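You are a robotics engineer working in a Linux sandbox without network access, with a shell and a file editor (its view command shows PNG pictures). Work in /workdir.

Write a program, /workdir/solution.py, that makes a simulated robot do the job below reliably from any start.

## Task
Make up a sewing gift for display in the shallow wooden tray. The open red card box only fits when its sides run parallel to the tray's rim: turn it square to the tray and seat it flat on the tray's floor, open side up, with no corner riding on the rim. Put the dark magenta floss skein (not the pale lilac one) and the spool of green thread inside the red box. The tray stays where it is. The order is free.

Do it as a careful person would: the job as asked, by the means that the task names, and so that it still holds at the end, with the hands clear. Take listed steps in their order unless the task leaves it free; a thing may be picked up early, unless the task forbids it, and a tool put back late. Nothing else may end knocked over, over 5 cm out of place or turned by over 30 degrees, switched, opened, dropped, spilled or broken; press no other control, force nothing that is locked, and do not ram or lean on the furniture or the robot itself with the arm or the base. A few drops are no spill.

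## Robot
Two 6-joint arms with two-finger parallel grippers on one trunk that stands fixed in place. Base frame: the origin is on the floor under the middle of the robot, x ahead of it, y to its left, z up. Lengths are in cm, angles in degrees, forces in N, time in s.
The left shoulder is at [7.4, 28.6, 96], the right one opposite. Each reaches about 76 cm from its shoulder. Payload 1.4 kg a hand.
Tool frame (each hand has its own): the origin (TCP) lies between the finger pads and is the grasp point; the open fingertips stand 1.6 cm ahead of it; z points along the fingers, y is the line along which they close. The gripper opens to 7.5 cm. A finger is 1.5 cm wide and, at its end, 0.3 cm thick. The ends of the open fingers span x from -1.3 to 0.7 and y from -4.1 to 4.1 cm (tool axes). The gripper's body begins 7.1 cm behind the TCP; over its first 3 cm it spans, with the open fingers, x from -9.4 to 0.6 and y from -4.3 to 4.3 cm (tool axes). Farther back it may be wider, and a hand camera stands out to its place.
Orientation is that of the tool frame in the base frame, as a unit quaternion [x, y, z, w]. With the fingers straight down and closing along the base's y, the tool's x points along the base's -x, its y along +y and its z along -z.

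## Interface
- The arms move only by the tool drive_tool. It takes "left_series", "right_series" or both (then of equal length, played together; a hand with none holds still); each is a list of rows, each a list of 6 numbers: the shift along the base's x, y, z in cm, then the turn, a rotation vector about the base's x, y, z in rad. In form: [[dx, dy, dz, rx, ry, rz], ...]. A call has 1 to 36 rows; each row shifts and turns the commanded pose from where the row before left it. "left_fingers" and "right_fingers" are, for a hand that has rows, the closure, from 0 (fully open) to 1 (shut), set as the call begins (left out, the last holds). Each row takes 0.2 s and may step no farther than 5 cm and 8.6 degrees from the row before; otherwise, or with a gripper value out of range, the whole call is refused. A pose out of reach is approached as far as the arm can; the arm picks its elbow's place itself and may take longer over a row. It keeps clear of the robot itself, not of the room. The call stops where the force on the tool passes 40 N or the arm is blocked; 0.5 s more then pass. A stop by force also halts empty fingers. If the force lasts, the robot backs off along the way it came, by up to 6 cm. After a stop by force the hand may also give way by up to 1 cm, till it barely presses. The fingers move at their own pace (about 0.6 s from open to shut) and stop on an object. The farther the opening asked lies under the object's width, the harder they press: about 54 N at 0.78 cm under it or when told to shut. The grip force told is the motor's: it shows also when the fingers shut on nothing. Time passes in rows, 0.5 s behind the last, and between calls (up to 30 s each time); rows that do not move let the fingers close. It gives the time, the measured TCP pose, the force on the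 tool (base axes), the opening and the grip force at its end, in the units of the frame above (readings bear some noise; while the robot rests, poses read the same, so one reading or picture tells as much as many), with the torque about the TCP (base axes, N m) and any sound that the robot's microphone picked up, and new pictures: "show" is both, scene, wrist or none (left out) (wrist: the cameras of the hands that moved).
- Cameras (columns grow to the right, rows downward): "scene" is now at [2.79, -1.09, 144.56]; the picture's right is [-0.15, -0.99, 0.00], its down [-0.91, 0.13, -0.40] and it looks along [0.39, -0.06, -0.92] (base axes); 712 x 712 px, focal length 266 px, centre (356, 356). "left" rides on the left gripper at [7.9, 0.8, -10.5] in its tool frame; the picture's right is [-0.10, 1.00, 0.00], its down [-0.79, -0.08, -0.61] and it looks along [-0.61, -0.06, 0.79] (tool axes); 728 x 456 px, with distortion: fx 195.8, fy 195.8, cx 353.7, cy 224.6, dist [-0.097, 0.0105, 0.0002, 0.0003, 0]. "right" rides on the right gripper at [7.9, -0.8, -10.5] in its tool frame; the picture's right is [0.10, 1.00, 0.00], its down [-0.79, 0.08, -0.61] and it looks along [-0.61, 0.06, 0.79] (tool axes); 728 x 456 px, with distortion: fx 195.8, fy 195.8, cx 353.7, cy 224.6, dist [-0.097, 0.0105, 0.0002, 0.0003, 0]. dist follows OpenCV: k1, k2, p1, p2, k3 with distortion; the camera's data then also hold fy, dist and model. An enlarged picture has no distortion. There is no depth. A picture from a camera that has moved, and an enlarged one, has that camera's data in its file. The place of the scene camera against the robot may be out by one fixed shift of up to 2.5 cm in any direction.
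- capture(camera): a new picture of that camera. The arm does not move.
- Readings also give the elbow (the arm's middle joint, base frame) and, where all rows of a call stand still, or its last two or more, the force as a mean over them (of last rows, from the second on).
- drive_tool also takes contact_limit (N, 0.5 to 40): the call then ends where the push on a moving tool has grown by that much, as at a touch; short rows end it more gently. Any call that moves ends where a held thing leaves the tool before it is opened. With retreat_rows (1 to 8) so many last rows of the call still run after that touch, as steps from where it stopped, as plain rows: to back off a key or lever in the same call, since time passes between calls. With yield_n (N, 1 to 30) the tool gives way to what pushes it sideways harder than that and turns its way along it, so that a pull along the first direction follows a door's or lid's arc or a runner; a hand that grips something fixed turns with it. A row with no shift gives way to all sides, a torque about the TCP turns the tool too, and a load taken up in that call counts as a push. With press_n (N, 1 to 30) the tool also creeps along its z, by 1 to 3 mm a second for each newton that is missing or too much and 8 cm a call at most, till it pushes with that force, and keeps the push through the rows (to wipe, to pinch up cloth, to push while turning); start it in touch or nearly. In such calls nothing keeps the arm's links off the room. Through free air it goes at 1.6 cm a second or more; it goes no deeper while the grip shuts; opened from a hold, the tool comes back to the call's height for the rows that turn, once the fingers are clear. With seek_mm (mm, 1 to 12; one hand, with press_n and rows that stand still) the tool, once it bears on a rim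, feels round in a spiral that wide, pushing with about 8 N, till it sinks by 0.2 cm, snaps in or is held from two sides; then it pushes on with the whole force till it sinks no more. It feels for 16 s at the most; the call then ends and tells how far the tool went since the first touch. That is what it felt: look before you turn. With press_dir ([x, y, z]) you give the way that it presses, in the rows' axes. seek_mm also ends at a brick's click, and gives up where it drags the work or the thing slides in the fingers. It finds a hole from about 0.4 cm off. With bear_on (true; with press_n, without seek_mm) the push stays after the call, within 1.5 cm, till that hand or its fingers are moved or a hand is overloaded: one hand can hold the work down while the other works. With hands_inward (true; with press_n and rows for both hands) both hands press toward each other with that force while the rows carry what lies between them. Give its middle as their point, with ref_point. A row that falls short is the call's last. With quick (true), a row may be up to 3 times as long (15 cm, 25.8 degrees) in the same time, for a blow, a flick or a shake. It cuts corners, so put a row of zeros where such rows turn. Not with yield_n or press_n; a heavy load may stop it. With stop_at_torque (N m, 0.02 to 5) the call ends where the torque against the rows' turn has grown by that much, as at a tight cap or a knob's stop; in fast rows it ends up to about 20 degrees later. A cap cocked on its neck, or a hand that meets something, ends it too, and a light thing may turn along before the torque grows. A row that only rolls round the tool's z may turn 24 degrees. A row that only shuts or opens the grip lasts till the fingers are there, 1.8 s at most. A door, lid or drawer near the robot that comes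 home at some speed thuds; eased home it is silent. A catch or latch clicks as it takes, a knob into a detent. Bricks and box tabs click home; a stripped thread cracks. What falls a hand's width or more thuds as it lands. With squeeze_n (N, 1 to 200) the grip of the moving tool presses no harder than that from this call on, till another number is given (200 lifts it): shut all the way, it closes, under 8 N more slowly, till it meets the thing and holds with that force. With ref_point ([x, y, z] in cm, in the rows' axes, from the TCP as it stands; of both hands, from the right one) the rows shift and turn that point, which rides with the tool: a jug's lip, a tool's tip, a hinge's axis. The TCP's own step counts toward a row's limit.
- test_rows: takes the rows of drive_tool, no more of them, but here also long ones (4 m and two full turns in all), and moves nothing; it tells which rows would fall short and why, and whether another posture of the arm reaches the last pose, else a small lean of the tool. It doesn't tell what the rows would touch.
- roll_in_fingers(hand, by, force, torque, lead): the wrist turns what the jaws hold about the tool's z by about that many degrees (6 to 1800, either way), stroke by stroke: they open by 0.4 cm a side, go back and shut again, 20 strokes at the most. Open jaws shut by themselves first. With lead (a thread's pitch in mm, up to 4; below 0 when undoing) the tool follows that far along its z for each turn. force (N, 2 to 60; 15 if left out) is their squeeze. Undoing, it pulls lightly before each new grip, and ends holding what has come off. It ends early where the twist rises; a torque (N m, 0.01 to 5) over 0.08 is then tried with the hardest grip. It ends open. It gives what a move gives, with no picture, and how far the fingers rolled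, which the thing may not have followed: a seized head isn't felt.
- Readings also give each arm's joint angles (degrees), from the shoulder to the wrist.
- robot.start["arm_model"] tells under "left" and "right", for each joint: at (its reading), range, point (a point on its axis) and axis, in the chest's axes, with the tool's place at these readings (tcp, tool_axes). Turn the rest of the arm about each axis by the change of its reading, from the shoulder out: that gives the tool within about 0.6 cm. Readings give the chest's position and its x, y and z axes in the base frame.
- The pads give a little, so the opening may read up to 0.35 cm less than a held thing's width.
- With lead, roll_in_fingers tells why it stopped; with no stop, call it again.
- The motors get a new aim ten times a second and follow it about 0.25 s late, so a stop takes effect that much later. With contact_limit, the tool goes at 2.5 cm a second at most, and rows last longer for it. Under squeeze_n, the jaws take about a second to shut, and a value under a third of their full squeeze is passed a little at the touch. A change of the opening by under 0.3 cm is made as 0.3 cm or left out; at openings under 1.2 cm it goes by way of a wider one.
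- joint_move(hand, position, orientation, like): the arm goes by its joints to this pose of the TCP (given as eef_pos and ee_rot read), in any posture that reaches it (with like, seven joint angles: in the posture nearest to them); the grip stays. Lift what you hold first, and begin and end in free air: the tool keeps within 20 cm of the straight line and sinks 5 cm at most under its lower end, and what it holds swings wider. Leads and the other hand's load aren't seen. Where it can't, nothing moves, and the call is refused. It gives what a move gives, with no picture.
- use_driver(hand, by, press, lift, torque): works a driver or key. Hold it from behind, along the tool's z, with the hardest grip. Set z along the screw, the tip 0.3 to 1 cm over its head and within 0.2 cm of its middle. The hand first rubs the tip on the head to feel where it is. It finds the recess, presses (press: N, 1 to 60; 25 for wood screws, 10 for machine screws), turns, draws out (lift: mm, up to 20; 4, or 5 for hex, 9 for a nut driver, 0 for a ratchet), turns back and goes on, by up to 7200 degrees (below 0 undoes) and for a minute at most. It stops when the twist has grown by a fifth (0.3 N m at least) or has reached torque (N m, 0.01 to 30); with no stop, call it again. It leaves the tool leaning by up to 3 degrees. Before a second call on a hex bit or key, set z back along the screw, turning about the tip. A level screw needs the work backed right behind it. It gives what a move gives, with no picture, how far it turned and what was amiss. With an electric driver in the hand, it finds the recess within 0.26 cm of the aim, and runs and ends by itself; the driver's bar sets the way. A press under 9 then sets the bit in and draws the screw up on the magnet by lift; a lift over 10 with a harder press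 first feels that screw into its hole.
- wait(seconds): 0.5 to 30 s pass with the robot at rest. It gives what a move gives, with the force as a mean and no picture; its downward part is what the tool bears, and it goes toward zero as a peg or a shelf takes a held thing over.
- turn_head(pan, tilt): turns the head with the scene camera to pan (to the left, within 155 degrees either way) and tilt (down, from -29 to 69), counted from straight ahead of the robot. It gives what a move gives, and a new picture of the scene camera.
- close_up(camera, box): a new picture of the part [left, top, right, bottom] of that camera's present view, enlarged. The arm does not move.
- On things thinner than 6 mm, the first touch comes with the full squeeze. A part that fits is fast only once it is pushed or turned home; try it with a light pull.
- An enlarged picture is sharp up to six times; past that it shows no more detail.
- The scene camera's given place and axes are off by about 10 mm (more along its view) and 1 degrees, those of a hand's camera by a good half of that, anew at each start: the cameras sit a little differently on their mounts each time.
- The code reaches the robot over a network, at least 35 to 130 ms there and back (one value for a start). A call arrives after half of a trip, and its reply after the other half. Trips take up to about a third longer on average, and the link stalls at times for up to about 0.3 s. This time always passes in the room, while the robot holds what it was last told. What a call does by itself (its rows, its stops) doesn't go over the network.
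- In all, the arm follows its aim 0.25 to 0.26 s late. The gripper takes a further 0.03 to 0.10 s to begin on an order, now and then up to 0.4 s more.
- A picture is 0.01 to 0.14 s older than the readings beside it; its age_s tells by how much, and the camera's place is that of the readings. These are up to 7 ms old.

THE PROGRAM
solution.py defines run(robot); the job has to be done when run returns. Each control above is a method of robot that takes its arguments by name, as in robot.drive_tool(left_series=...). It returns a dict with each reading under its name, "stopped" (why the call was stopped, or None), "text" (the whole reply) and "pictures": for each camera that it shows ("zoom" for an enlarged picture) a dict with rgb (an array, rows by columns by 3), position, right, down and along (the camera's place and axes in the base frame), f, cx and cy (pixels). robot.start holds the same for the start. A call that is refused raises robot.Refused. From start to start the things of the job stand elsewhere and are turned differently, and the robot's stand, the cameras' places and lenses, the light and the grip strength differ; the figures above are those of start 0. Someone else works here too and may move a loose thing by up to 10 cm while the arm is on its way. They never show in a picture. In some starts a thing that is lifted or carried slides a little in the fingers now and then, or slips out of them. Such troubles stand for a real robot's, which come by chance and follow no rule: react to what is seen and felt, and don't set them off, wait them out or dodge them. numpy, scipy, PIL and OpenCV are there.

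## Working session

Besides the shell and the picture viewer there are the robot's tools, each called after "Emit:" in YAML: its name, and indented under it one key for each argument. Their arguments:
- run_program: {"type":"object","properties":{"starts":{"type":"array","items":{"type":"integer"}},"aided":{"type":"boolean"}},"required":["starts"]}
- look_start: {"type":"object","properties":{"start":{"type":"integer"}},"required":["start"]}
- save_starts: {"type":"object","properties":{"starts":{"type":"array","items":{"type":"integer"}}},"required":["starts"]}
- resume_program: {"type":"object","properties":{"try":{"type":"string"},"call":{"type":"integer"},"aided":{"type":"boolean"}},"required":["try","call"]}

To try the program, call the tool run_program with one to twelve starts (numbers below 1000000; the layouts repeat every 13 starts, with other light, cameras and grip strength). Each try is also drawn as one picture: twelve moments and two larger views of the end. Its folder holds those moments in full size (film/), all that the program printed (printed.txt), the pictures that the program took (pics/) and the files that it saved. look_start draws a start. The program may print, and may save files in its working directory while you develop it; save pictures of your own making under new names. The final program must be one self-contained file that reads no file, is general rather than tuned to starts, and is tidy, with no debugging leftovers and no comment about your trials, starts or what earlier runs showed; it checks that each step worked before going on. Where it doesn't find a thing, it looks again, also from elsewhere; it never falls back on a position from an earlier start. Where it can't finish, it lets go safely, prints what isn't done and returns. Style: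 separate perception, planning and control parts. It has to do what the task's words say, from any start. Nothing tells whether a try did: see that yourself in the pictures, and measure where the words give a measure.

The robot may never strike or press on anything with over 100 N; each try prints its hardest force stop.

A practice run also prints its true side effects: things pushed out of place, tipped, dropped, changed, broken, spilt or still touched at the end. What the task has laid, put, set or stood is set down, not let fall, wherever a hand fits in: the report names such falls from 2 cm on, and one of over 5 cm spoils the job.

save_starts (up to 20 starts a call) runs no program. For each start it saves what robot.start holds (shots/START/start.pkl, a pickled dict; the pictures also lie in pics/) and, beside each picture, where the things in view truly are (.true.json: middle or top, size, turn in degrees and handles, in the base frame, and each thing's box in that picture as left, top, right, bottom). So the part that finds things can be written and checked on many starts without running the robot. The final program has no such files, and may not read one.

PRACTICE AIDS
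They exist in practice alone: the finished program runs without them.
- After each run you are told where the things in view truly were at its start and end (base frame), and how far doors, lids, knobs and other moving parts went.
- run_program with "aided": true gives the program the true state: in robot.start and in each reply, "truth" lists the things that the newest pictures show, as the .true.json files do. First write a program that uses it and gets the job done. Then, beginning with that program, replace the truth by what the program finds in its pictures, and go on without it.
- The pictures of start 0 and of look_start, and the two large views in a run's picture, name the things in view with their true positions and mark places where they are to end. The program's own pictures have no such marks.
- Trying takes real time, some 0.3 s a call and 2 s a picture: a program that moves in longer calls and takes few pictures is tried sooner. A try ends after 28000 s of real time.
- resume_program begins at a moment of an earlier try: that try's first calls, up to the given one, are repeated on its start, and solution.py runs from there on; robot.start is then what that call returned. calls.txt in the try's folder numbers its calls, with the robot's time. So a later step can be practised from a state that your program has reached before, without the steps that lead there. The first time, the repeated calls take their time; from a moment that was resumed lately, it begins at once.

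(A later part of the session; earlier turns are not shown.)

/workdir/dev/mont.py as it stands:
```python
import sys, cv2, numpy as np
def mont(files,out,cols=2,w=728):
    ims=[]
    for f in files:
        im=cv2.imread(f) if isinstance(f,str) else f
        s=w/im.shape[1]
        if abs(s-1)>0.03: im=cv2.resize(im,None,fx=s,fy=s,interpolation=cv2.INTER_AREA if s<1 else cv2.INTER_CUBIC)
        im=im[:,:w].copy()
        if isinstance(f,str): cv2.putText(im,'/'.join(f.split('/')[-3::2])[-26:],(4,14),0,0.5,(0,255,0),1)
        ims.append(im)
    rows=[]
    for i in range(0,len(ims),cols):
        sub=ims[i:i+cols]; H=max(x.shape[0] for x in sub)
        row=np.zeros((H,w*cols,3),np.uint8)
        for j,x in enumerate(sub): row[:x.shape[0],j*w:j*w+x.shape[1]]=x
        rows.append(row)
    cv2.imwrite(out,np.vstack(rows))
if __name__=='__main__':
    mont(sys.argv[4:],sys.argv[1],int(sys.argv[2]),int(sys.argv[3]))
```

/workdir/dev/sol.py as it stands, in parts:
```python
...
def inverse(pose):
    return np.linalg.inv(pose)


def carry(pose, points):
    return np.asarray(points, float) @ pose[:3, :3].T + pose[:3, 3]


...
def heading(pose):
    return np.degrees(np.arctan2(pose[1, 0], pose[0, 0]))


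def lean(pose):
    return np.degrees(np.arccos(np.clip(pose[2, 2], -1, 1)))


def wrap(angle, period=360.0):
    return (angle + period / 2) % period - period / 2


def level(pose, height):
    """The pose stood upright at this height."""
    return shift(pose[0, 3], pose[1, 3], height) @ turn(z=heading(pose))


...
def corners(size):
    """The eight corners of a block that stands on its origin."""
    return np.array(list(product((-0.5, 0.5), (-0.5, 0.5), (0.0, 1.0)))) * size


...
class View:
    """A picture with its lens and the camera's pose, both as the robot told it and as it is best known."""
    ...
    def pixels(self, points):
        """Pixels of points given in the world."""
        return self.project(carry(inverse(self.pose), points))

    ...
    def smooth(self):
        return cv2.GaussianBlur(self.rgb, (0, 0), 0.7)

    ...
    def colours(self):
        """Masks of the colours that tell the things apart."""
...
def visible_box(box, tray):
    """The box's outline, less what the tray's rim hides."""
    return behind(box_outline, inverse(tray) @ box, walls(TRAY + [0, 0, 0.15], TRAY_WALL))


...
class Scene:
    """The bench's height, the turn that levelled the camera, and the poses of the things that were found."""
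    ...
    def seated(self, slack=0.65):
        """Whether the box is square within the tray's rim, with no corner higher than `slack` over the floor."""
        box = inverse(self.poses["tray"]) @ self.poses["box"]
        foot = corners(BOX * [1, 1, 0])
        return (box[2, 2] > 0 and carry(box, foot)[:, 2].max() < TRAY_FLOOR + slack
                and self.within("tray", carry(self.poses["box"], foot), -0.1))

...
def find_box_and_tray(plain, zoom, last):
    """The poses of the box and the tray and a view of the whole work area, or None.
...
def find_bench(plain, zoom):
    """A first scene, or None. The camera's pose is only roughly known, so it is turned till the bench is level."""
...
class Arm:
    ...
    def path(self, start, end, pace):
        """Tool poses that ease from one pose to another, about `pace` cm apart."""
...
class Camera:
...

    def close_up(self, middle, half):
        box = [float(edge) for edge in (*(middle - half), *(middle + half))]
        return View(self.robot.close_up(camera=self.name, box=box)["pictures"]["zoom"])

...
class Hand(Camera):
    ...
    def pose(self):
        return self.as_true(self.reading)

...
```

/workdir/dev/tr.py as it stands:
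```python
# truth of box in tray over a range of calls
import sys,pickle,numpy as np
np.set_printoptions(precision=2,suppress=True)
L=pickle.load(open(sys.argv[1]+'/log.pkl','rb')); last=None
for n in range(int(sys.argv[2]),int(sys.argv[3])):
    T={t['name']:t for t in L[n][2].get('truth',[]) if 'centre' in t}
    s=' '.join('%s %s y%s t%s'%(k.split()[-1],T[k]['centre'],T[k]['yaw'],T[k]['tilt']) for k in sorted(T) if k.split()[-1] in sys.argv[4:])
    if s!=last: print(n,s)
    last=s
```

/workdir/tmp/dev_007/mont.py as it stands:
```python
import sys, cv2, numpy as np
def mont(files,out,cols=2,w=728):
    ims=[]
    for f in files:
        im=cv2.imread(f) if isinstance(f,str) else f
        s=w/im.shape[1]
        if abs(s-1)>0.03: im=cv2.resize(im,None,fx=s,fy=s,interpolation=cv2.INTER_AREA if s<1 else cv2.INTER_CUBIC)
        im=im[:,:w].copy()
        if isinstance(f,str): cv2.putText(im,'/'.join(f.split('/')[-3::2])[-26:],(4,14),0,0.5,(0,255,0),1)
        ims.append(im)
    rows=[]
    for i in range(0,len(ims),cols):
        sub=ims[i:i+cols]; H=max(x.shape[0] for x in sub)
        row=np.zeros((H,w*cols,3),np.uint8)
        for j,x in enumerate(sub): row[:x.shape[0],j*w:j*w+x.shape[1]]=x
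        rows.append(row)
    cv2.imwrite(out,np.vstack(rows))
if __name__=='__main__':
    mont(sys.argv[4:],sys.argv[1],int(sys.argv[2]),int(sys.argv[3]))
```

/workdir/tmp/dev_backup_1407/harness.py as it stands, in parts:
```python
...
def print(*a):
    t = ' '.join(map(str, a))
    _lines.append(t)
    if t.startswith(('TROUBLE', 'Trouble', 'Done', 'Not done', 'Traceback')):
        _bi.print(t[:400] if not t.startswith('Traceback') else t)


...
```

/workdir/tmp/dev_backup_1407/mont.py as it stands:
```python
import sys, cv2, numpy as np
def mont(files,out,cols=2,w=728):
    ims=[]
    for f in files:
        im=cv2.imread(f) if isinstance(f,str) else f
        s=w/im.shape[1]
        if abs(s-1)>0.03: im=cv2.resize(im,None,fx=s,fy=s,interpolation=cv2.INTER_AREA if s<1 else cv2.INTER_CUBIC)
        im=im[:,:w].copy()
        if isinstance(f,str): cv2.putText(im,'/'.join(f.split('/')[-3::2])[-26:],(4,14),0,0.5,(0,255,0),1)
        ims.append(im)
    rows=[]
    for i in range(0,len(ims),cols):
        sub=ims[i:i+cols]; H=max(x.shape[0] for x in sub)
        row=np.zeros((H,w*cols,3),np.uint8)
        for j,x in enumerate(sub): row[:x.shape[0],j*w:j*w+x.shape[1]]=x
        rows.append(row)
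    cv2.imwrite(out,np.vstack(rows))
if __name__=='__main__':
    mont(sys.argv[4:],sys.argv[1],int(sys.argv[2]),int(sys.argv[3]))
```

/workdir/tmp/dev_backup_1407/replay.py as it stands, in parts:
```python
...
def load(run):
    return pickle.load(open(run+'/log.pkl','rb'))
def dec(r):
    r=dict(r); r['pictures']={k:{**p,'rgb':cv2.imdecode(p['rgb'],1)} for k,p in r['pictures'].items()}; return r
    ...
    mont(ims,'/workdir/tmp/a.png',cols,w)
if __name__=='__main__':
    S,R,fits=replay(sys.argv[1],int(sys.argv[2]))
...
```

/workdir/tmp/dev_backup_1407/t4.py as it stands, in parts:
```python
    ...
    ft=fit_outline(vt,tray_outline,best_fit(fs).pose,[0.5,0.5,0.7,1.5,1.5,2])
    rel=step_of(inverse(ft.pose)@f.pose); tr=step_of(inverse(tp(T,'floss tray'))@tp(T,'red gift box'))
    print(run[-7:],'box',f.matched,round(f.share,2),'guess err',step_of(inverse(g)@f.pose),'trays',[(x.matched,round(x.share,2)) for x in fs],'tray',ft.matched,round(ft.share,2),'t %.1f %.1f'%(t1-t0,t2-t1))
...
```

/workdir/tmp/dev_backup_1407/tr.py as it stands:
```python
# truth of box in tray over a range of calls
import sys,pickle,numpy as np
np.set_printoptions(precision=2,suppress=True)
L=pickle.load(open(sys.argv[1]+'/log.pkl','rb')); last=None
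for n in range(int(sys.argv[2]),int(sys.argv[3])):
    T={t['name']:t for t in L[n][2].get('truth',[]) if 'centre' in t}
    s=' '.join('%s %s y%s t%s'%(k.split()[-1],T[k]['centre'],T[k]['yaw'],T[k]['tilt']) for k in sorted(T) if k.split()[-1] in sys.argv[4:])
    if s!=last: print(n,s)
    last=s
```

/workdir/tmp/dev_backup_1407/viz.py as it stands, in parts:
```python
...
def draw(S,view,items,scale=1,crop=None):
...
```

```bash
cd /workdir; grep -n "^scene\|capture scene" runs/025_start678903/trace.txt | cut -c1-60; python3 dev/tr.py runs/025_start678903 70 200 box tray | cut -c1-150; python3 dev/replay.py runs/025_start678903 135 | tail -60
```

```text
16:      #16 capture scene
23:scene 76.12 tray[55.69  2.12 76.12  0.    0.    0.81] box
92:      #72 capture scene
95:scene 76.12 tray[55.64  2.1  76.12  0.    0.    0.84] box
138:      #109 capture scene
141:scene 76.12 tray[55.67  2.11 76.12  0.    0.    0.86] bo
324:      #228 capture scene
327:scene 76.12 tray[55.82  1.85 76.12  0.    0.    1.6 ] bo
364:      #260 capture scene
367:scene 76.12 tray[55.83  1.84 76.12  0.    0.    1.6 ] bo
70 tray [55.8, 3.6, 77.1] y1.0 t0 box [56.5, 3.8, 78.1] y-179.0 t0 box [80.1, -4.9, 77.3] y137.0 t0
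71 box [56.5, 3.8, 78.1] y-179.0 t0
75 tray [55.8, 3.6, 77.1] y1.0 t0 box [56.5, 3.8, 78.1] y-179.0 t0 box [80.1, -4.9, 77.3] y137.0 t0
78 tray [55.8, 3.6, 77.1] y1.0 t0 box [56.5, 3.8, 78.1] y-179.0 t0
93 tray [55.8, 3.6, 77.1] y1.0 t0 box [56.5, 3.8, 78.1] y-179.0 t0 box [80.1, -4.9, 77.3] y137.0 t0
102 tray [55.8, 3.6, 77.1] y1.0 t0 box [56.6, 3.7, 78.1] y-179.0 t0 box [80.1, -4.9, 77.3] y137.0 t0
103 tray [55.8, 3.6, 77.1] y1.0 t0 box [56.7, 3.6, 78.1] y-180.0 t0 box [80.1, -4.9, 77.3] y137.0 t0
104 tray [55.8, 3.6, 77.1] y1.0 t0 box [56.7, 3.7, 78.1] y-179.0 t0 box [80.1, -4.9, 77.3] y137.0 t0
106 tray [55.8, 3.6, 77.1] y1.0 t0 box [56.6, 3.4, 78.1] y-179.0 t0 box [80.1, -4.9, 77.3] y137.0 t0
108 box [56.6, 3.4, 78.1] y-179.0 t0
112 tray [55.8, 3.6, 77.1] y1.0 t0 box [56.6, 3.4, 78.1] y-179.0 t0 box [80.1, -4.9, 77.3] y137.0 t0
122 tray [55.8, 3.6, 77.1] y1.0 t0 box [56.7, 3.5, 78.2] y-179.0 t0 box [80.1, -4.9, 77.3] y137.0 t0
123 tray [55.8, 3.6, 77.1] y1.0 t0 box [56.5, 3.6, 80.8] y-179.0 t1 box [80.1, -4.9, 77.3] y137.0 t0
124 tray [55.8, 3.6, 77.1] y1.0 t0 box [57.0, 3.3, 81.7] y-179.0 t1 box [80.1, -4.9, 77.3] y137.0 t0
125 tray [55.8, 3.6, 77.1] y1.0 t0 box [56.5, 3.7, 81.2] y-179.0 t0 box [80.1, -4.9, 77.3] y137.0 t0
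127 tray [55.8, 3.6, 77.1] y1.0 t0 box [56.8, 2.8, 81.3] y-179.0 t1 box [80.1, -4.9, 77.3] y137.0 t0
129 tray [55.8, 3.6, 77.1] y1.0 t0 box [56.1, 2.6, 80.6] y-179.0 t9 box [80.1, -4.9, 77.3] y137.0 t0
131 tray [55.8, 3.6, 77.1] y1.0 t0 box [56.0, 2.5, 79.4] y-179.0 t9 box [80.1, -4.9, 77.3] y137.0 t0
132 tray [55.8, 3.6, 77.1] y1.0 t0 box [56.0, 2.5, 79.4] y-178.0 t10 box [80.1, -4.9, 77.3] y137.0 t0
134 tray [55.8, 3.6, 77.1] y1.0 t0 box [56.1, 2.5, 79.4] y-178.0 t10 box [80.1, -4.9, 77.3] y137.0 t0
136 tray [55.8, 3.6, 77.1] y1.0 t0 box [56.0, 2.5, 79.5] y-179.0 t10 box [80.1, -4.9, 77.3] y137.0 t0
138 tray [55.8, 3.6, 77.1] y1.0 t0 box [56.0, 2.5, 79.6] y-179.0 t10 box [80.1, -4.9, 77.3] y137.0 t0
141 tray [55.8, 3.6, 77.1] y1.0 t0 box [56.1, 2.7, 79.3] y-179.0 t8 box [80.1, -4.9, 77.3] y137.0 t0
143 tray [55.8, 3.6, 77.1] y1.0 t0 box [56.1, 2.7, 79.4] y-179.0 t8 box [80.1, -4.9, 77.3] y137.0 t0
146 tray [55.8, 3.6, 77.1] y1.0 t0 box [56.1, 2.6, 79.7] y-179.0 t6 box [80.1, -4.9, 77.3] y137.0 t0
147 tray [55.9, 3.6, 77.1] y1.0 t0 box [56.2, 2.5, 79.6] y-179.0 t5 box [80.1, -4.9, 77.3] y137.0 t0
148 tray [55.9, 3.5, 77.1] y1.0 t0 box [56.3, 2.5, 79.3] y-179.0 t9 box [80.1, -4.9, 77.3] y137.0 t0
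149 tray [55.9, 3.5, 77.1] y1.0 t0 box [56.3, 2.5, 79.4] y-179.0 t9 box [80.1, -4.9, 77.3] y137.0 t0
151 tray [55.9, 3.5, 77.1] y1.0 t0 box [56.3, 2.4, 79.9] y-179.0 t3 box [80.1, -4.9, 77.3] y137.0 t0
152 tray [55.9, 3.5, 77.1] y1.0 t0 box [56.3, 2.3, 80.0] y-179.0 t3 box [80.1, -4.9, 77.3] y137.0 t0
153 tray [55.9, 3.5, 77.1] y1.0 t0 box [56.3, 2.3, 80.1] y-179.0 t3 box [80.1, -4.9, 77.3] y137.0 t0
155 tray [55.9, 3.5, 77.1] y1.0 t0 box [56.0, 2.3, 81.4] y-179.0 t2 box [80.1, -4.9, 77.3] y137.0 t0
156 tray [55.9, 3.5, 77.1] y1.0 t0 box [56.2, 2.2, 82.5] y-179.0 t3 box [80.1, -4.9, 77.3] y137.0 t0
158 tray [55.9, 3.5, 77.1] y1.0 t0 box [55.7, 2.8, 80.8] y-178.0 t8 box [80.1, -4.9, 77.3] y137.0 t0
159 tray [55.9, 3.5, 77.1] y1.0 t0 box [55.7, 2.8, 80.6] y-178.0 t9 box [80.1, -4.9, 77.3] y137.0 t0
160 tray [55.9, 3.5, 77.1] y1.0 t0 box [55.8, 2.8, 80.6] y-178.0 t9 box [80.1, -4.9, 77.3] y137.0 t0
162 tray [55.9, 3.5, 77.1] y1.0 t0 box [55.8, 2.8, 79.3] y-178.0 t9 box [80.1, -4.9, 77.3] y137.0 t0
163 tray [55.9, 3.5, 77.1] y1.0 t0 box [55.9, 2.8, 79.3] y-178.0 t9 box [80.1, -4.9, 77.3] y137.0 t0
164 tray [55.9, 3.5, 77.1] y1.0 t0 box [56.0, 2.8, 79.3] y-178.0 t9 box [80.1, -4.9, 77.3] y137.0 t0
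168 tray [55.9, 3.5, 77.1] y1.0 t0 box [56.0, 2.7, 79.3] y-179.0 t9 box [80.1, -4.9, 77.3] y137.0 t0
169 tray [55.9, 3.5, 77.1] y1.0 t0 box [55.9, 2.7, 79.4] y-179.0 t9 box [80.1, -4.9, 77.3] y137.0 t0
170 tray [55.9, 3.5, 77.1] y1.0 t0 box [56.0, 2.8, 79.4] y-179.0 t10 box [80.1, -4.9, 77.3] y137.0 t0
172 tray [55.9, 3.5, 77.1] y1.0 t0 box [56.3, 3.1, 79.3] y-179.0 t8 box [80.1, -4.9, 77.3] y137.0 t0
174 tray [55.9, 3.5, 77.1] y1.0 t0 box [56.3, 3.1, 79.3] y-178.0 t8 box [80.1, -4.9, 77.3] y137.0 t0
177 tray [55.9, 3.4, 77.1] y1.0 t0 box [56.4, 2.9, 79.7] y-179.0 t5 box [80.1, -4.9, 77.3] y137.0 t0
178 tray [56.0, 3.4, 77.1] y1.0 t0 box [56.4, 2.8, 79.7] y-179.0 t5 box [80.1, -4.9, 77.3] y137.0 t0
179 tray [56.0, 3.4, 77.1] y1.0 t0 box [56.4, 2.8, 79.3] y-179.0 t8 box [80.1, -4.9, 77.3] y137.0 t0
180 tray [56.0, 3.4, 77.1] y1.0 t0 box [56.4, 2.8, 79.3] y-178.0 t8 box [80.1, -4.9, 77.3] y137.0 t0
182 tray [56.0, 3.3, 77.1] y1.0 t0 box [56.5, 2.6, 80.0] y-179.0 t3 box [80.1, -4.9, 77.3] y137.0 t0
183 tray [56.0, 3.3, 77.1] y1.0 t0 box [56.5, 2.6, 80.1] y-179.0 t2 box [80.1, -4.9, 77.3] y137.0 t0
184 tray [56.0, 3.3, 77.1] y2.0 t0 box [56.5, 2.5, 80.1] y-179.0 t2 box [80.1, -4.9, 77.3] y137.0 t0
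186 tray [56.0, 3.3, 77.1] y2.0 t0 box [56.3, 2.5, 81.7] y-179.0 t2 box [80.1, -4.9, 77.3] y137.0 t0
187 tray [56.0, 3.3, 77.1] y2.0 t0 box [56.6, 2.3, 82.9] y-179.0 t3 box [80.1, -4.9, 77.3] y137.0 t0
189 tray [56.0, 3.3, 77.1] y2.0 t0 box [55.6, 2.5, 80.4] y-178.0 t8 box [80.1, -4.9, 77.3] y137.0 t0
190 tray [56.0, 3.3, 77.1] y2.0 t0 box [55.9, 2.4, 80.9] y-178.0 t9 box [80.1, -4.9, 77.3] y137.0 t0
191 tray [56.0, 3.3, 77.1] y2.0 t0 box [55.9, 2.4, 80.8] y-178.0 t9 box [80.1, -4.9, 77.3] y137.0 t0
193 tray [56.0, 3.3, 77.1] y2.0 t0 box [56.0, 2.5, 79.3] y-178.0 t9 box [80.1, -4.9, 77.3] y137.0 t0
194 tray [56.0, 3.3, 77.1] y2.0 t0 box [56.1, 2.6, 79.3] y-178.0 t9 box [80.1, -4.9, 77.3] y137.0 t0
196 tray [56.0, 3.3, 77.1] y2.0 t0 box [56.2, 2.5, 79.4] y-178.0 t9 box [80.1, -4.9, 77.3] y137.0 t0
198 tray [56.0, 3.3, 77.1] y2.0 t0 box [56.2, 2.9, 79.5] y-178.0 t10 box [80.1, -4.9, 77.3] y137.0 t0
199 tray [56.0, 3.3, 77.1] y1.0 t0 box [56.2, 2.9, 79.4] y-178.0 t10 box [80.1, -4.9, 77.3] y137.0 t0
  fit 53 #55 fit_box<track_box<see_held 75 0.96 [-0.01  0.04 -0.01 -0.04 -0.22  0.28]
  fit 54 #55 fit_tray<see_box_over_tray<seat_box 43 0.7 [ 0.2  -0.25  0.    0.01  0.04 -0.27]
  fit 55 #58 fit_box<track_box<see_held 79 0.98 [ 0.06  0.01  0.01  0.09 -0.17  0.24]
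  fit 56 #58 fit_box<track_box<see_held 77 0.95 [ 0.02 -0.02 -0.01  0.08 -0.03  0.01]
  fit 57 #58 fit_box<track_box<see_held 79 0.98 [ 0.06  0.01  0.01  0.1  -0.18  0.26]
  fit 58 #58 fit_tray<see_box_over_tray<seat_box 43 0.67 [-0.21  0.21 -0.01  0.03  0.03  0.14]
  fit 59 #62 fit_box<track_box<see_held 77 0.97 [ 0.01 -0.    0.05 -0.   -0.06  0.19]
  fit 60 #62 fit_box<track_box<see_held 77 0.97 [-0.01 -0.01  0.03  0.03  0.03  0.04]
  fit 61 #62 fit_box<track_box<see_held 77 0.97 [ 0.01  0.    0.05  0.   -0.07  0.2 ]
  fit 62 #62 fit_tray<see_box_over_tray<seat_box 44 0.79 [ 0.01  0.13  0.    0.    0.03 -0.05]
  fit 63 #68 fit_box<track_box<see_held 75 0.97 [-0.01  0.06  0.01  0.02 -0.14  0.17]
  fit 64 #68 fit_box<track_box<see_held 75 0.97 [-0.01  0.02 -0.01 -0.05 -0.02  0.01]
  fit 65 #68 fit_box<track_box<see_held 74 0.97 [-0.    0.06  0.01  0.02 -0.14  0.17]
  fit 66 #68 fit_tray<see_box_over_tray<seat_box 41 0.66 [ 0.06 -0.14 -0.    0.02  0.03 -0.15]
  fit 67 #73 fit_box<find_box<find_box_and_tray 111 0.87 [-3.15  0.01  3.42  0.21 -2.43 -0.02]
  fit 68 #74 fit_tray<fits<find_tray 52 0.8 [-0.44 -0.07 -0.01  0.   -0.01  0.26]
  fit 69 #74 fit_tray<fits<find_tray 52 0.8 [-0.46 -0.14 -0.01  0.   -0.01 -0.02]
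  fit 70 #74 fit_tray<find_box_and_tray<survey 76 0.97 [-0.05 -0.1   0.04  0.02 -0.02 -0.13]
  fit 71 #74 fit_box<settle_box<find_box_and_tray 112 0.88 [ 0.  0. -0. -0. -0. -0.]
  fit 72 #74 fit_box<settle_box<find_box_and_tray 110 0.86 [-0.23  0.    0.27  0.11  0.25 -0.  ]
  fit 73 #74 fit_box<settle_box<find_box_and_tray 111 0.87 [-0. -0.  0. -0.  0. -0.]
  fit 74 #74 fit_box<settle_box<find_box_and_tray 111 0.87 [-0. -0.  0. -0.  0.  0.]
  fit 75 #74 fit_spool<find_spool<find_loose 35 0.83 [ 0.65  0.03 -0.02 -0.15 -0.52  0.  ]
  fit 76 #77 fit_box<find_box<take_bearings 124 0.73 [-0.46  0.25  0.46 -0.97 -2.23 -0.16]
  fit 77 #77 fit_box<settle_box<take_bearings 123 0.84 [ 0.   -0.   -0.   -0.02 -0.01 -0.01]
  fit 78 #77 fit_box<settle_box<take_bearings 124 0.84 [-0.25  0.13  0.3   0.11  0.21 -0.01]
  fit 79 #77 fit_box<settle_box<take_bearings 123 0.84 [ 0.   -0.   -0.   -0.02 -0.01 -0.01]
  fit 80 #77 fit_box<settle_box<take_bearings 123 0.84 [-0.    0.    0.    0.01  0.02 -0.  ]
  fit 81 #94 fit_box<sight_box<put_in_box 62 0.97 [-0.13 -0.47  0.22 -0.3  -0.14  0.12]
  fit 82 #94 fit_box<sight_box<put_in_box 62 0.97 [-0.13 -0.47  0.22 -0.3  -0.15  0.12]
  fit 83 #98 fit_box<sight_box<put_in_box 41 0.85 [ 0.11  0.14 -0.    0.23 -0.03  0.32]
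  fit 84 #98 fit_box<sight_box<put_in_box 41 0.84 [ 0.11  0.14 -0.    0.23 -0.04  0.32]
  fit 85 #110 fit_box<find_box<find_box_and_tray 94 0.75 [-4.16 -0.02  4.76  0.32 -0.71  0.17]
  fit 86 #111 fit_tray<fits<find_tray 56 0.88 [ 0.2   0.12  0.01  0.01 -0.    0.27]
  fit 87 #111 fit_tray<fits<find_tray 57 0.86 [ 0.04  0.03  0.01  0.01 -0.    0.25]
  fit 88 #111 fit_tray<find_box_and_tray<survey 77 1.0 [-0.01 -0.02  0.02  0.01 -0.01 -0.23]
  fit 89 #111 fit_box<settle_box<find_box_and_tray 91 0.73 [ 0.78 -0.09 -0.88  0.   -0.96  0.03]
  fit 90 #111 fit_box<settle_box<find_box_and_tray 89 0.71 [-0.17 -0.1   0.18  0.    0.19  0.06]
  fit 91 #111 fit_box<settle_box<find_box_and_tray 95 0.75 [ 0.  0. -0.  0. -0.  0.]
  fit 92 #111 fit_box<settle_box<find_box_and_tray 95 0.75 [ 0.   -0.   -0.   -0.   -0.01  0.  ]
  fit 93 #111 fit_spool<find_spool<find_loose 34 0.81 [ 0.67  0.03 -0.02 -0.02 -0.48  0.  ]
  fit 94 #114 fit_box<find_box<take_bearings 133 0.81 [-0.28  0.06  0.31 -0.32 -3.09  0.57]
  fit 95 #114 fit_box<settle_box<take_bearings 133 0.81 [-0.   -0.    0.   -0.01  0.   -0.  ]
  fit 96 #114 fit_box<settle_box<take_bearings 126 0.77 [-0.8   0.46  1.19 -0.09  1.18 -0.  ]
  fit 97 #114 fit_box<settle_box<take_bearings 132 0.8 [-0. -0.  0. -0.  0. -0.]
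  fit 98 #114 fit_box<settle_box<take_bearings 133 0.81 [ 0. -0. -0.  0. -0. -0.]
  fit 99 #116 fit_box<sight_box<take 87 0.67 [ 0.43 -0.43 -0.07 -0.15  0.02 -0.84]
  fit 100 #116 fit_box<sight_box<take 88 0.68 [ 0.43 -0.43 -0.08 -0.17 -0.02 -0.83]
  fit 101 #118 fit_box<sight_box<take 84 0.72 [0.21 0.23 0.03 0.16 0.02 0.28]
  fit 102 #118 fit_box<sight_box<take 84 0.72 [0.21 0.23 0.03 0.16 0.02 0.28]
  fit 103 #120 fit_box<sight_box<take 70 0.82 [ 0.15 -0.04  0.01 -0.08 -0.25  0.21]
  fit 104 #120 fit_box<sight_box<take 70 0.82 [ 0.15 -0.04  0.01 -0.07 -0.23  0.19]
  fit 105 #126 fit_box<track_box<see_held 86 0.82 [ 0.02  0.12  0.03 -0.   -0.01  0.21]
  fit 106 #128 fit_box<track_box<see_held 92 0.84 [-0.04  0.03 -0.    0.02  0.01 -0.03]
  fit 107 #128 fit_tray<see_box_over_tray<seat_box 38 0.67 [-1.03 -0.41  0.    0.03  0.    0.03]
  fit 108 #130 fit_box<track_box<see_held 110 1.0 [-0.02 -0.06 -0.03  0.04 -0.13  0.02]
  fit 109 #130 fit_tray<see_box_over_tray<seat_box 58 0.73 [-0.34 -0.06  0.02  0.03 -0.   -0.07]
  fit 110 #135 fit_box<track_box<see_held 107 0.98 [ 0.03  0.04 -0.02  0.07 -0.09  0.21]
  fit 111 #135 fit_tray<see_box_over_tray<seat_box 57 0.73 [-0.09 -0.24  0.02  0.04  0.   -0.06]
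end
```

```bash
cd /workdir; python3 dev/replay.py runs/025_start678903 135 2 800 74 90 92 98 107 109 >/dev/null
```

```text
(no output)
```

View /workdir/tmp/a.png

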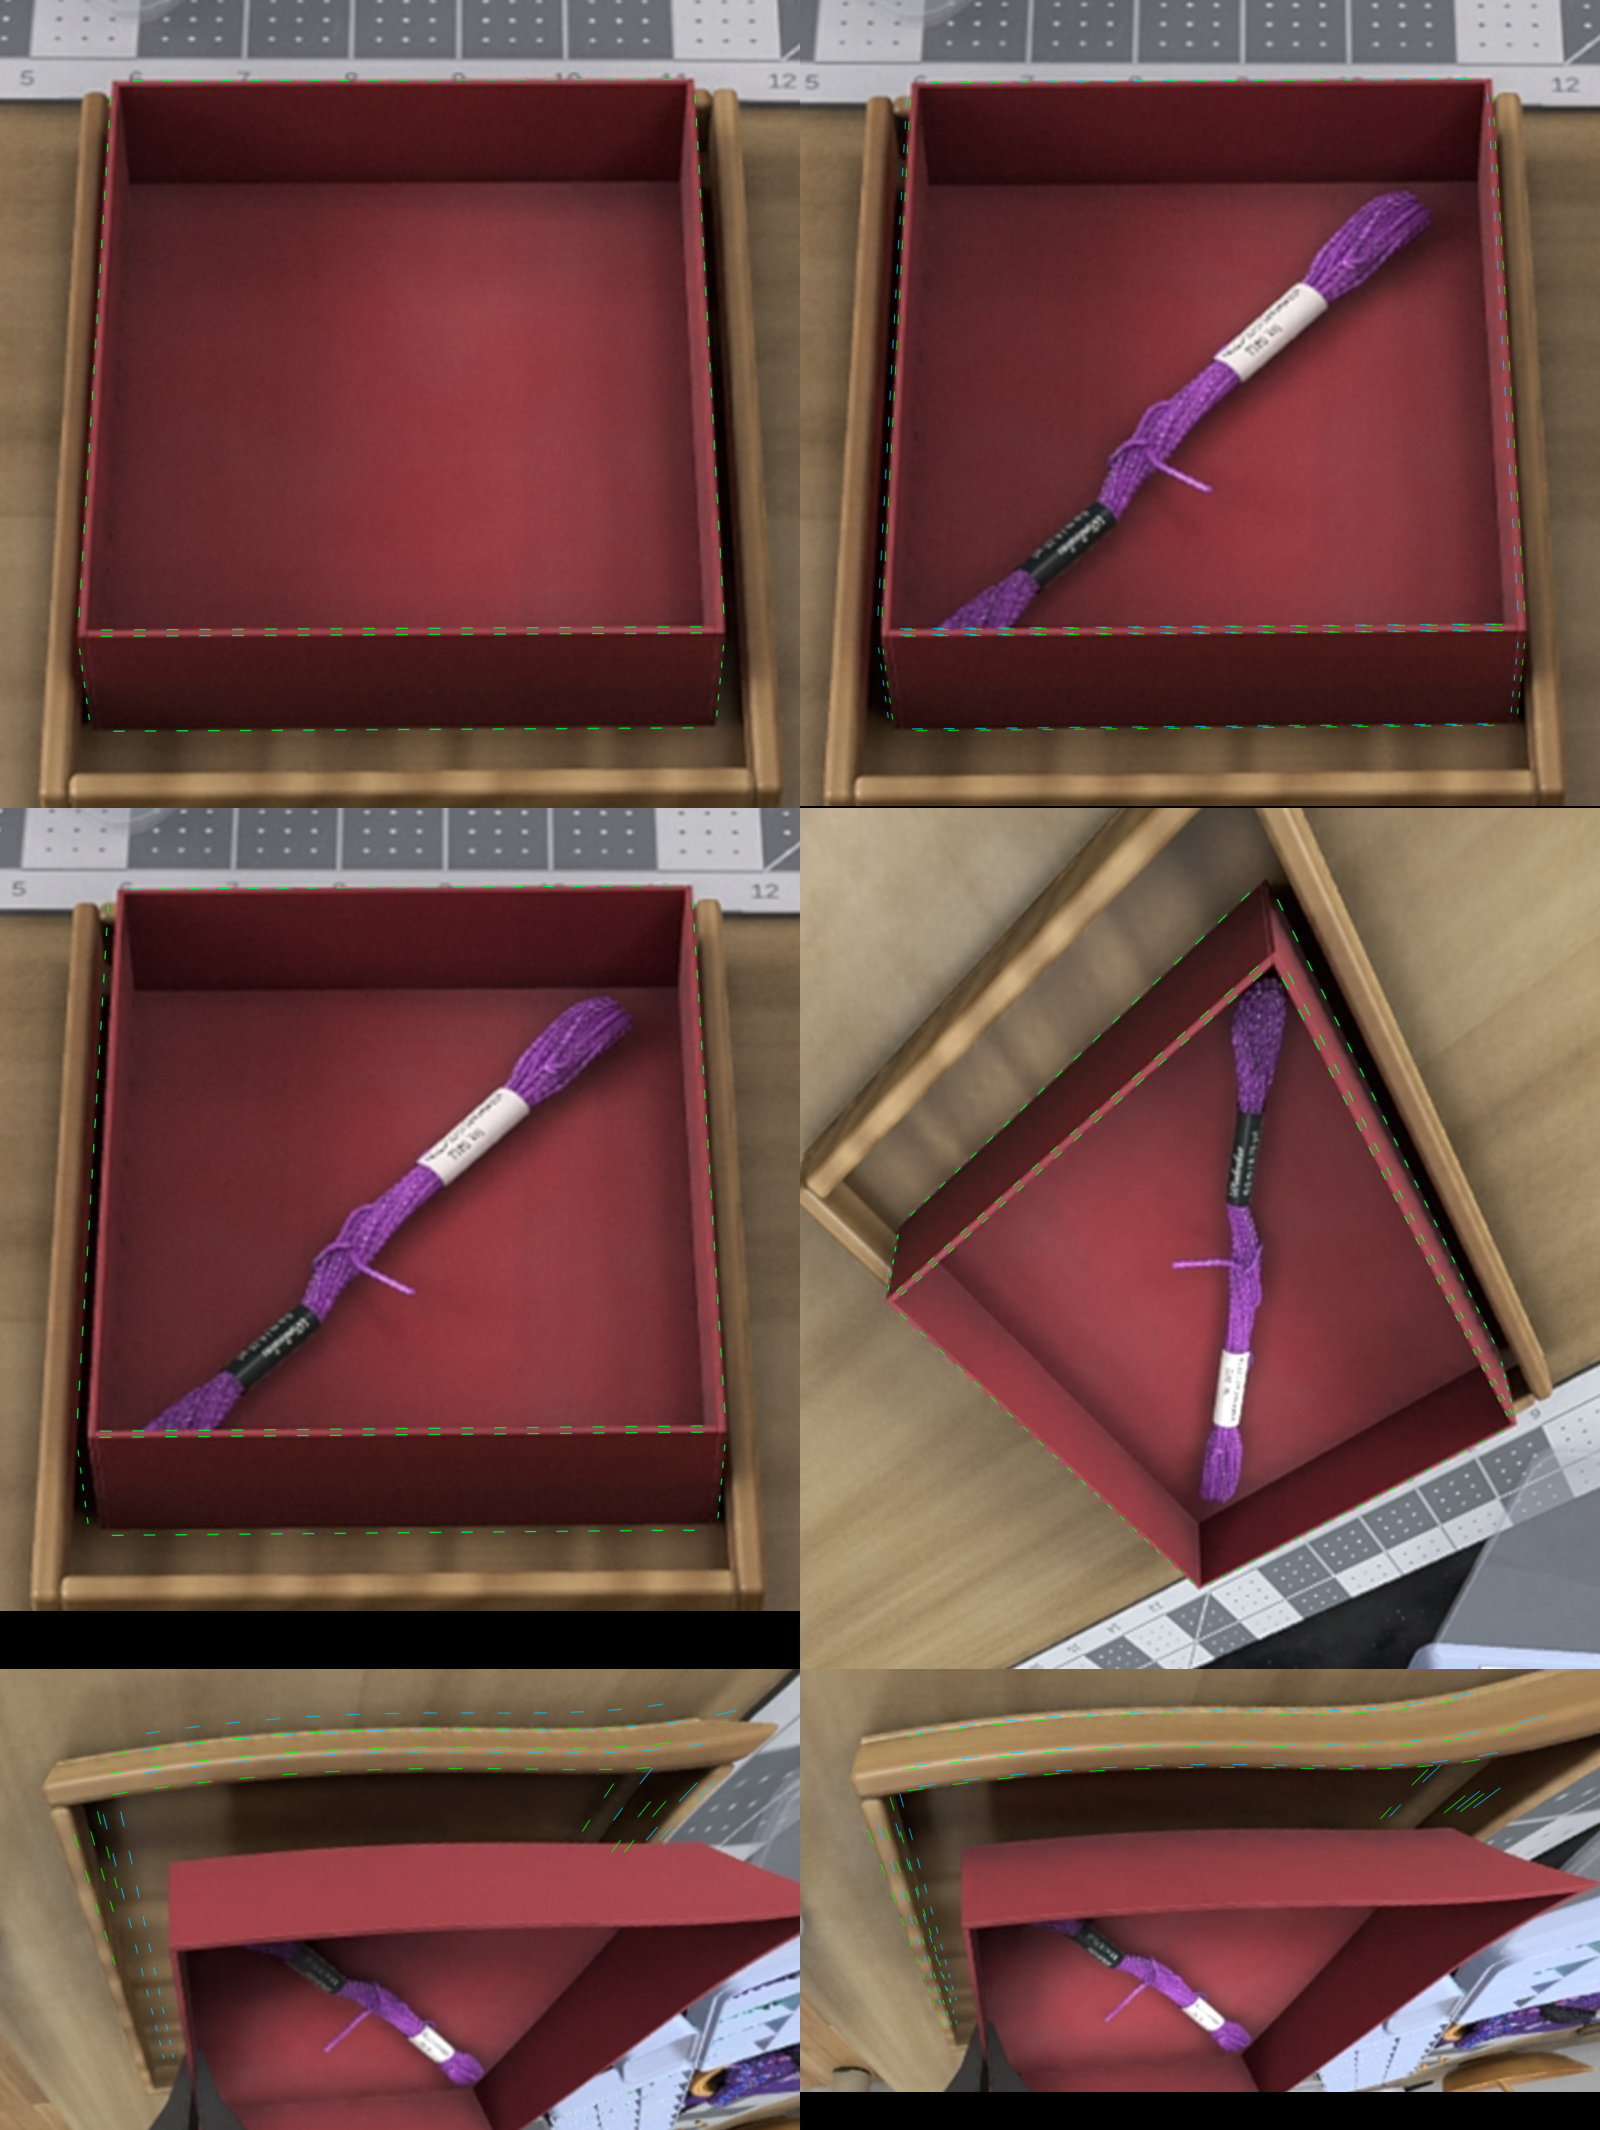

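```bash
cd /workdir; for f in dev/t2[5-9].py dev/t3[0-5].py dev/t3[7-9].py dev/t4[01].py; do echo "== $f: $(grep -c . $f) $(grep -m3 -o 'S\.\(survey\|settle_box\|track_box\|find_box\|sight_[a-z]*\|plan_move\|run\)' $f | sort -u | tr '\n' ' ')"; done; grep -l survey dev/t*.py; cat dev/viz.py; du -sh runs; df -h /workdir | tail -1
```

```text
== dev/t25.py: 17 
== dev/t26.py: 13 
== dev/t27.py: 33 S.find_box S.settle_box 
== dev/t28.py: 26 
== dev/t29.py: 16 
== dev/t30.py: 18 S.plan_move 
== dev/t31.py: 30 S.find_box S.settle_box S.survey 
== dev/t32.py: 16 
== dev/t33.py: 35 S.find_box S.settle_box S.survey 
== dev/t34.py: 23 S.plan_move 
== dev/t35.py: 13 
== dev/t37.py: 25 S.survey 
== dev/t38.py: 29 
== dev/t39.py: 8 
== dev/t40.py: 35 S.find_box S.settle_box S.survey 
== dev/t41.py: 40 S.find_box S.settle_box S.survey 
dev/t16.py
dev/t31.py
dev/t33.py
dev/t37.py
dev/t40.py
dev/t41.py
import cv2, numpy as np
def draw(S,view,items,scale=1,crop=None):
    im=np.ascontiguousarray(view.rgb[:,:,::-1].astype(np.uint8))
    im=cv2.resize(im,None,fx=scale,fy=scale,interpolation=cv2.INTER_CUBIC)
    allp=[]
    for of,pose,col in items:
        pose=np.linalg.inv(view.pose)@pose
        o,px,sp,n=S.lay_out(view,of(np.linalg.inv(pose)[:3,3]),pose)
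        allp.append(px)
        for p,s in zip(px,sp):
            a=((p-0.35*s+0.5)*scale-0.5)*16; b=((p+0.35*s+0.5)*scale-0.5)*16
            cv2.line(im,tuple(a.astype(int)),tuple(b.astype(int)),col,1,cv2.LINE_AA,4)
    if crop is not None:
        p=np.vstack(allp); lo=np.maximum((p.min(0)-crop)*scale,0).astype(int); hi=((p.max(0)+crop)*scale).astype(int)
        im=im[lo[1]:hi[1],lo[0]:hi[0]]
    return im
13G	runs
/dev/vda        252G   14G   68G  18% /
```

```bash
cd /workdir; cat dev/t41.py; echo ======; cat dev/t33.py; ls runs/*/log.pkl | wc -l; ls tmp | head -50
```

```text
import os; os.environ['OMP_NUM_THREADS']='1'
import sys,pickle,glob,re,numpy as np,inspect
sys.path.insert(0,'/workdir/dev')
from replay import *
import sol as S
from multiprocessing import Pool
src=inspect.getsource(S.rest_skein); R={}
for w in (1.5,3,6):
    d=dict(vars(S)); exec(src.replace('1.5 * np.sum','%s * np.sum'%w),d); R[w]=d['rest_skein']
def go(run):
    L=load(run); out=[]
    def zoomer(n):
        k=[n]
        def zoom(plain,point,reach):
            k[0]+=1; v=S.View(dec(L[k[0]][2])['pictures']['zoom']); v.pose=plain.pose@S.inverse(plain.told)@v.told; return v
        return zoom
    def surv(n,last):
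        return S.survey(S.View(dec(L[n][2])['pictures']['scene']),zoomer(n),last)
    caps=[n for n,l in enumerate(L) if l[0]=='capture' and l[1]['camera']=='scene']
    lines=[l for l in open(run+'/trace.txt') if l.startswith('scene ')]
    first=surv(caps[0],None)
    for n,l in zip(caps,lines):
        if "['skein'" not in l: continue
        t=[t for t in L[n][2]['truth'] if t['name']=='magenta floss skein'][0]
        s=surv(n,first)
        if s is None or 'skein' not in s.poses: continue
        ms=[m for m in range(n+1,len(L)) if L[m][0]=='capture']; m=ms[0]; cam=L[m][1]['camera']
        v=S.View(dec(L[m][2])['pictures'][cam]); seen,z=S.find_box(v,zoomer(m)); box=s.poses['box']
        seen=seen@S.turn(z=180*(seen[:3,0]@box[:3,0]<0)); f=S.settle_box(z,seen,seen@S.inverse(box)@s.poses['tray'])
        if t['centre'][2]>77.5 or 1:
            v2=S.View(dec(L[ms[1]][2])['pictures'][cam]); v2.pose=box@S.inverse(f.pose)@v2.pose
        if S.find_skein(v2,s) is None: out.append(run+' none'); continue
        b=[t for t in L[n][2]['truth'] if t['name']=='red gift box'][0]
        off=np.array(b['centre'])-S.carry(s.poses['box'],[0,0,1.75])
        ends=lambda p: (S.carry(p,[[-8,0,0],[8,0,0]])[:,2]-s.bench).round(1)
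        out.append('%s %d true z %.1f | '%(run[5:],n,t['centre'][2])+' | '.join('%s %s'%(ends(p),(S.carry(p,[0,0,.45])+off-t['centre']).round(1)) for p in (R[w](s) for w in R)))
        if len(out)>=2: break
    return out
res=sum(Pool(2).map(go,sorted(glob.glob('runs/01[89]_*'))),[])
print('\n'.join(sorted(res,key=lambda l:l.split('true z')[-1])))
======
# propped-skein scenes from logs -> pickle
import sys,pickle,glob,numpy as np
sys.path.insert(0,'/workdir/dev')
from replay import *
import sol as S
out=[]
def go(run):
    L=load(run)
    def zoomer(n):
        k=[n]
        def zoom(plain,point,reach):
            k[0]+=1; v=S.View(dec(L[k[0]][2])['pictures']['zoom']); v.pose=plain.pose@S.inverse(plain.told)@v.told; return v
        return zoom
    def surv(n,last):
        return S.survey(S.View(dec(L[n][2])['pictures']['scene']),zoomer(n),last)
    caps=[n for n,l in enumerate(L) if l[0]=='capture' and l[1]['camera']=='scene']
    first=None
    for n in caps:
        t=[t for t in L[n][2]['truth'] if t['name']=='magenta floss skein']
        if not t or t[0]['centre'][2]<77.5: continue
        t=t[0]; first=first or surv(caps[0],None)
        s=surv(n,first)
        if s is None or 'skein' not in s.poses: print(run,'none'); break
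        m=next(m for m in range(n+1,len(L)) if L[m][0]=='capture')
        v=S.View(dec(L[m][2])['pictures'][L[m][1]['camera']]); seen,z=S.find_box(v,zoomer(m)); box=s.poses['box']
        seen=seen@S.turn(z=180*(seen[:3,0]@box[:3,0]<0)); f=S.settle_box(z,seen,seen@S.inverse(box)@s.poses['tray'])
        v.pose=box@S.inverse(f.pose)@v.pose
        p=S.find_skein(v,s)
        if p is not None: s.poses['skein']=p
        out.append((run,n,s.bench,s.poses,t)); print(run,n,S.step_of(s.poses['skein']),t['centre']); break
for r in sorted(glob.glob('runs/01[34578]_*')):
    if 'skein' in open(r+'/printed.txt').readline():
        try: go(r)
        except Exception as e: print(r,repr(e))
pickle.dump(out,open('tmp/propped.pkl','wb'))
164
A.txt
B.txt
a.png
a0.png
a86.png
a87.png
a95.png
a96.png
b.png
c.png
dev_007
dev_backup_1407
e.py
err.pkl
m0.png
m1.png
m2.png
propped.pkl
q.py
setA.pkl
setB.pkl
setC.pkl
setD.pkl
sol_before.py
sol_old.py
sol_w2.py
solution_v1.py
t10.txt
t42b.txt
```

```bash
cd /workdir; cat > dev/t43.py <<'EOF'
# dataset: head surveys (and the hand's first look after them) with the box by the tray
import os; os.environ['OMP_NUM_THREADS']='1'
import sys,pickle,glob,re,numpy as np
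sys.path.insert(0,'/workdir/dev')
from replay import *
import sol as S
from multiprocessing import Pool
def go(run):
    L=load(run); out=[]
    if 'truth' not in L[0][2]: return out
    caps=[n for n,l in enumerate(L) if l[0]=='capture' and l[1]['camera']=='scene']
    def zooms(n):
        z=[]
        while n+1<len(L) and L[n+1][0]=='close_up': n+=1; z.append(L[n][2]['pictures']['zoom'])
        return z
    if not caps: return out
    Z=[S.View({**p,'rgb':cv2.imdecode(p['rgb'],1)}) for p in zooms(caps[0])]; it=iter(Z)
    def zoom(plain,point,reach):
        v=next(it); v.pose=plain.pose@S.inverse(plain.told)@v.told; return v
    try: first=S.find_bench(S.View(dec(L[caps[0]][2])['pictures']['scene']),zoom)
    except StopIteration: return out
    if first is None: return out
    for n in caps[1:]:
        T={t['name']:t for t in L[n][2]['truth'] if 'centre' in t}
        trays=[t for m in range(n,-1,-1) for t in L[m][2].get('truth',[]) if t['name']=='floss tray' and 'centre' in t]
        b,t=T.get('red gift box'),trays[0]
        if not b or np.linalg.norm(np.subtract(b['centre'],t['centre'])[:2])>12: continue
        m=next((m for m in range(n+1,len(L)) if L[m][0]=='capture'),None); hand=None
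        if m and L[m][1]['camera']!='scene' and zooms(m): hand=(L[m][2]['pictures'][L[m][1]['camera']],zooms(m)[0])
        out.append(dict(run=run,n=n,first=(first.bench,first.levelling,first.poses),plain=L[n][2]['pictures']['scene'],zooms=zooms(n),box=b,tray=t,hand=hand))
    return out
if __name__=='__main__':
    runs=[r for r in sorted(glob.glob('runs/0*_*')) if os.path.exists(r+'/log.pkl') and r[5:8]>='009']
    res=sum(Pool(2).map(go,runs,1),[])
    os.makedirs('tmp/seat',exist_ok=True)
    for i,r in enumerate(res): pickle.dump(r,open('tmp/seat/%03d.pkl'%i,'wb'))
    print(len(res),sum(r['box']['centre'][2]>78.2 for r in res))
EOF
time python3 dev/t43.py
```

```text
476 9
real	6m25.919s
user	11m18.462s
sys	0m32.037s
```

```bash
cd /workdir; cat > dev/t44.py <<'EOF'
# box-in-tray fit from the head: python3 dev/t44.py module [indices]
import os; os.environ['OMP_NUM_THREADS']='1'
import sys,pickle,glob,re,numpy as np,importlib
sys.path[:0]=['/workdir/dev','/workdir/tmp']
from replay import *
S=importlib.import_module(sys.argv[1])
from multiprocessing import Pool
V=lambda p:S.View({**p,'rgb':cv2.imdecode(p['rgb'],1)})
def fit(i):
    r=pickle.load(open('tmp/seat/%03d.pkl'%i,'rb')); last=S.Scene(*r['first'])
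    plain=V(r['plain']); plain.pose=last.levelling@plain.pose; it=iter(r['zooms']); vs=[]
    def zoom(plain,point,reach):
        v=V(next(it,r['zooms'][0])); v.pose=plain.pose@S.inverse(plain.told)@v.told; vs.append(v); return v
    f=S.find_box_and_tray(plain,zoom,last)
    return r,f and S.Scene(last.bench,last.levelling,{'tray':S.level(f[1],last.bench),'box':f[0]}),vs
def go(i):
    r,s,_=fit(i)
    if not s: return [i]+[np.nan]*9
    box=S.inverse(s.poses['tray'])@s.poses['box']; c=S.carry(s.poses['box'],[0,0,1.75])-s.poses['tray'][:3,3]
    tc=np.subtract(r['box']['centre'],[*r['tray']['centre'][:2],76]); 
    if r['box']['centre'][2]==78.1: tc[2]=2.08
    return [i,*(c-tc),S.lean(box),S.carry(box,S.corners(S.BOX*[1,1,0]))[:,2].max(),s.seated(),r['box']['centre'][2],r['box']['tilt'],S.wrap(S.heading(box)-r['box']['yaw']+r['tray']['yaw'],180)]
if __name__=='__main__':
    idx=eval(sys.argv[2]) if len(sys.argv)>2 else range(len(glob.glob('tmp/seat/*')))
    A=np.array(Pool(2).map(go,idx,4),float); np.save('tmp/seat_%s.npy'%sys.argv[1],A)
    ok=A[:,7]<78.2; B=A[ok]
    print('missing',A[np.isnan(A[:,1]),0]); print('seated n',len(B),'mean',B[:,1:6].mean(0),'sd',B[:,1:6].std(0),'yaw',B[:,9].std(),'judged not',(B[:,6]==0).sum())
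    print(B[np.argsort(-B[:,5])[:12]]); print(A[A[:,7]>=78.2])
EOF
cp dev/sol.py tmp/v1.py; time python3 dev/t44.py v1
```

```text
missing []
seated n 467 mean [-0.15 -0.    0.21  0.18  0.57] sd [0.06 0.06 0.08 0.12 0.09] yaw 0.31445882454636304 judged not 2
[[473.    -0.96   0.1    1.18   1.26   1.68   0.    78.1    0.    -0.04]
 [ 90.    -0.6    0.09   0.83   1.01   1.28   0.    78.1    0.     0.32]
 [ 59.    -0.22   0.01   0.46   0.46   0.87   1.    78.1    0.    -0.29]
 [ 57.    -0.16  -0.03   0.4    0.24   0.77   1.    78.1    0.     0.65]
 [ 58.    -0.19   0.01   0.37   0.4    0.77   1.    78.1    0.    -0.3 ]
 [198.    -0.24  -0.01   0.37   0.27   0.74   1.    78.1    0.    -0.37]
 [199.    -0.34  -0.19   0.36   0.25   0.73   1.    78.1    0.    -0.33]
 [197.    -0.2    0.03   0.36   0.25   0.73   1.    78.1    0.     0.08]
 [196.    -0.2    0.03   0.35   0.3    0.73   1.    78.1    0.     0.08]
 [200.    -0.32  -0.18   0.34   0.3    0.72   1.    78.1    0.    -0.23]
 [147.    -0.13  -0.02   0.35   0.22   0.72   1.    78.1    0.    -0.04]
 [149.    -0.19  -0.04   0.35   0.21   0.71   1.    78.1    0.     0.14]]
[[163.     0.09   0.02   0.03   0.07   2.19   0.    79.9    0.     0.07]
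 [250.    -0.04  -0.05   0.1    0.09   2.27   0.    79.9    0.     0.57]
 [258.    -0.01  -0.01   0.12   0.15   2.3    0.    79.9    0.    -0.26]
 [305.    -0.18  -0.02   0.16   0.16   2.34   0.    79.9    0.    -0.03]
 [340.    -0.13   0.01   0.11   0.09   2.27   0.    79.9    0.     0.46]
 [341.    -0.13   0.     0.1    0.09   2.26   0.    79.9    0.     0.47]
 [344.    -0.18  -0.05   0.11   0.05   2.27   0.    79.9    0.    -0.  ]
 [345.    -0.18  -0.05   0.11   0.05   2.27   0.    79.9    0.    -0.03]
 [446.    -0.06  -0.03   0.07  10.58   4.06   0.    79.9   11.     0.47]]
real	6m40.066s
user	12m36.504s
sys	0m25.578s
```

```bash
cd /workdir; cat > tmp/q.py <<'EOF'
import sys; sys.argv=['x','v1']; sys.path.insert(0,'dev')
from t44 import *
ims=[]
for i in (473,90,59,57):
    r,s,vs=fit(i); v=vs[0]; print(r['run'],r['n'],v.size)
    im=v.rgb[:,:,::-1].astype(np.uint8).copy(); m=v.colours['red']
    a=draw(S,v,[(S.visible_box(s.poses['box'],s.poses['tray']),s.poses['box'],(0,255,0))],1,30)
    p=v.pixels(S.carry(s.poses['box'],S.corners(S.BOX))); lo=(p.min(0)-30).astype(int).clip(0); hi=(p.max(0)+30).astype(int)
    g=(255*(im/255.)**0.5).astype(np.uint8); g[cv2.morphologyEx(m,cv2.MORPH_GRADIENT,np.ones((2,2)))>0]=(255,255,0)
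    ims+= [a,g[lo[1]:hi[1],lo[0]:hi[0]]]
    if i==473:
        y=int(p[:,1].mean()); x0=int(p[:,0].min())
        print(np.c_[np.arange(x0-10,x0+30),v.smooth[y,x0-10:x0+30].round(),m[y,x0-10:x0+30]])
mont(ims,'tmp/a.png',4,450)
EOF
python3 tmp/q.py
```

```text
runs/025_start678903 109 [712 712]
[[176. 154. 122.  88.   0.]
 [177. 157. 123.  88.   0.]
 [178. 148. 113.  80.   0.]
 [179. 139. 103.  71.   0.]
 [180. 136. 100.  69.   0.]
 [181. 135. 100.  70.   0.]
 [182. 134. 100.  70.   0.]
 [183. 130.  97.  69.   0.]
 [184. 121.  89.  64.   0.]
 [185. 108.  78.  55.   0.]
 [186.  93.  65.  46.   0.]
 [187.  80.  51.  36.   0.]
 [188.  71.  38.  27.   0.]
 [189.  65.  27.  20.   0.]
 [190.  65.  23.  18.   0.]
 [191.  65.  23.  19.   0.]
 [192.  58.  21.  17.   0.]
 [193.  41.  13.  11.   0.]
 [194.  21.   4.   3.   1.]
 [195.  10.   1.   0.   1.]
 [196.   9.   0.   0.   1.]
 [197.  24.   6.   7.   1.]
 [198.  71.  30.  33.   1.]
 [199. 126.  62.  67.   1.]
 [200. 149.  72.  78.   1.]
 [201. 143.  65.  71.   1.]
 [202. 122.  52.  57.   1.]
 [203. 100.  41.  44.   1.]
 [204.  87.  36.  38.   1.]
 [205.  83.  35.  38.   1.]
 [206.  81.  35.  38.   1.]
 [207.  78.  33.  36.   1.]
 [208.  76.  33.  36.   1.]
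 [209.  76.  33.  36.   1.]
 [210.  78.  34.  38.   1.]
 [211.  80.  36.  39.   1.]
 [212.  80.  34.  37.   1.]
 [213.  80.  34.  37.   1.]
 [214.  80.  34.  37.   1.]
 [215.  80.  35.  36.   1.]]
runs/011_start44 141 [712 712]
runs/010_start34 146 [712 712]
runs/010_start34 72 [712 712]
```

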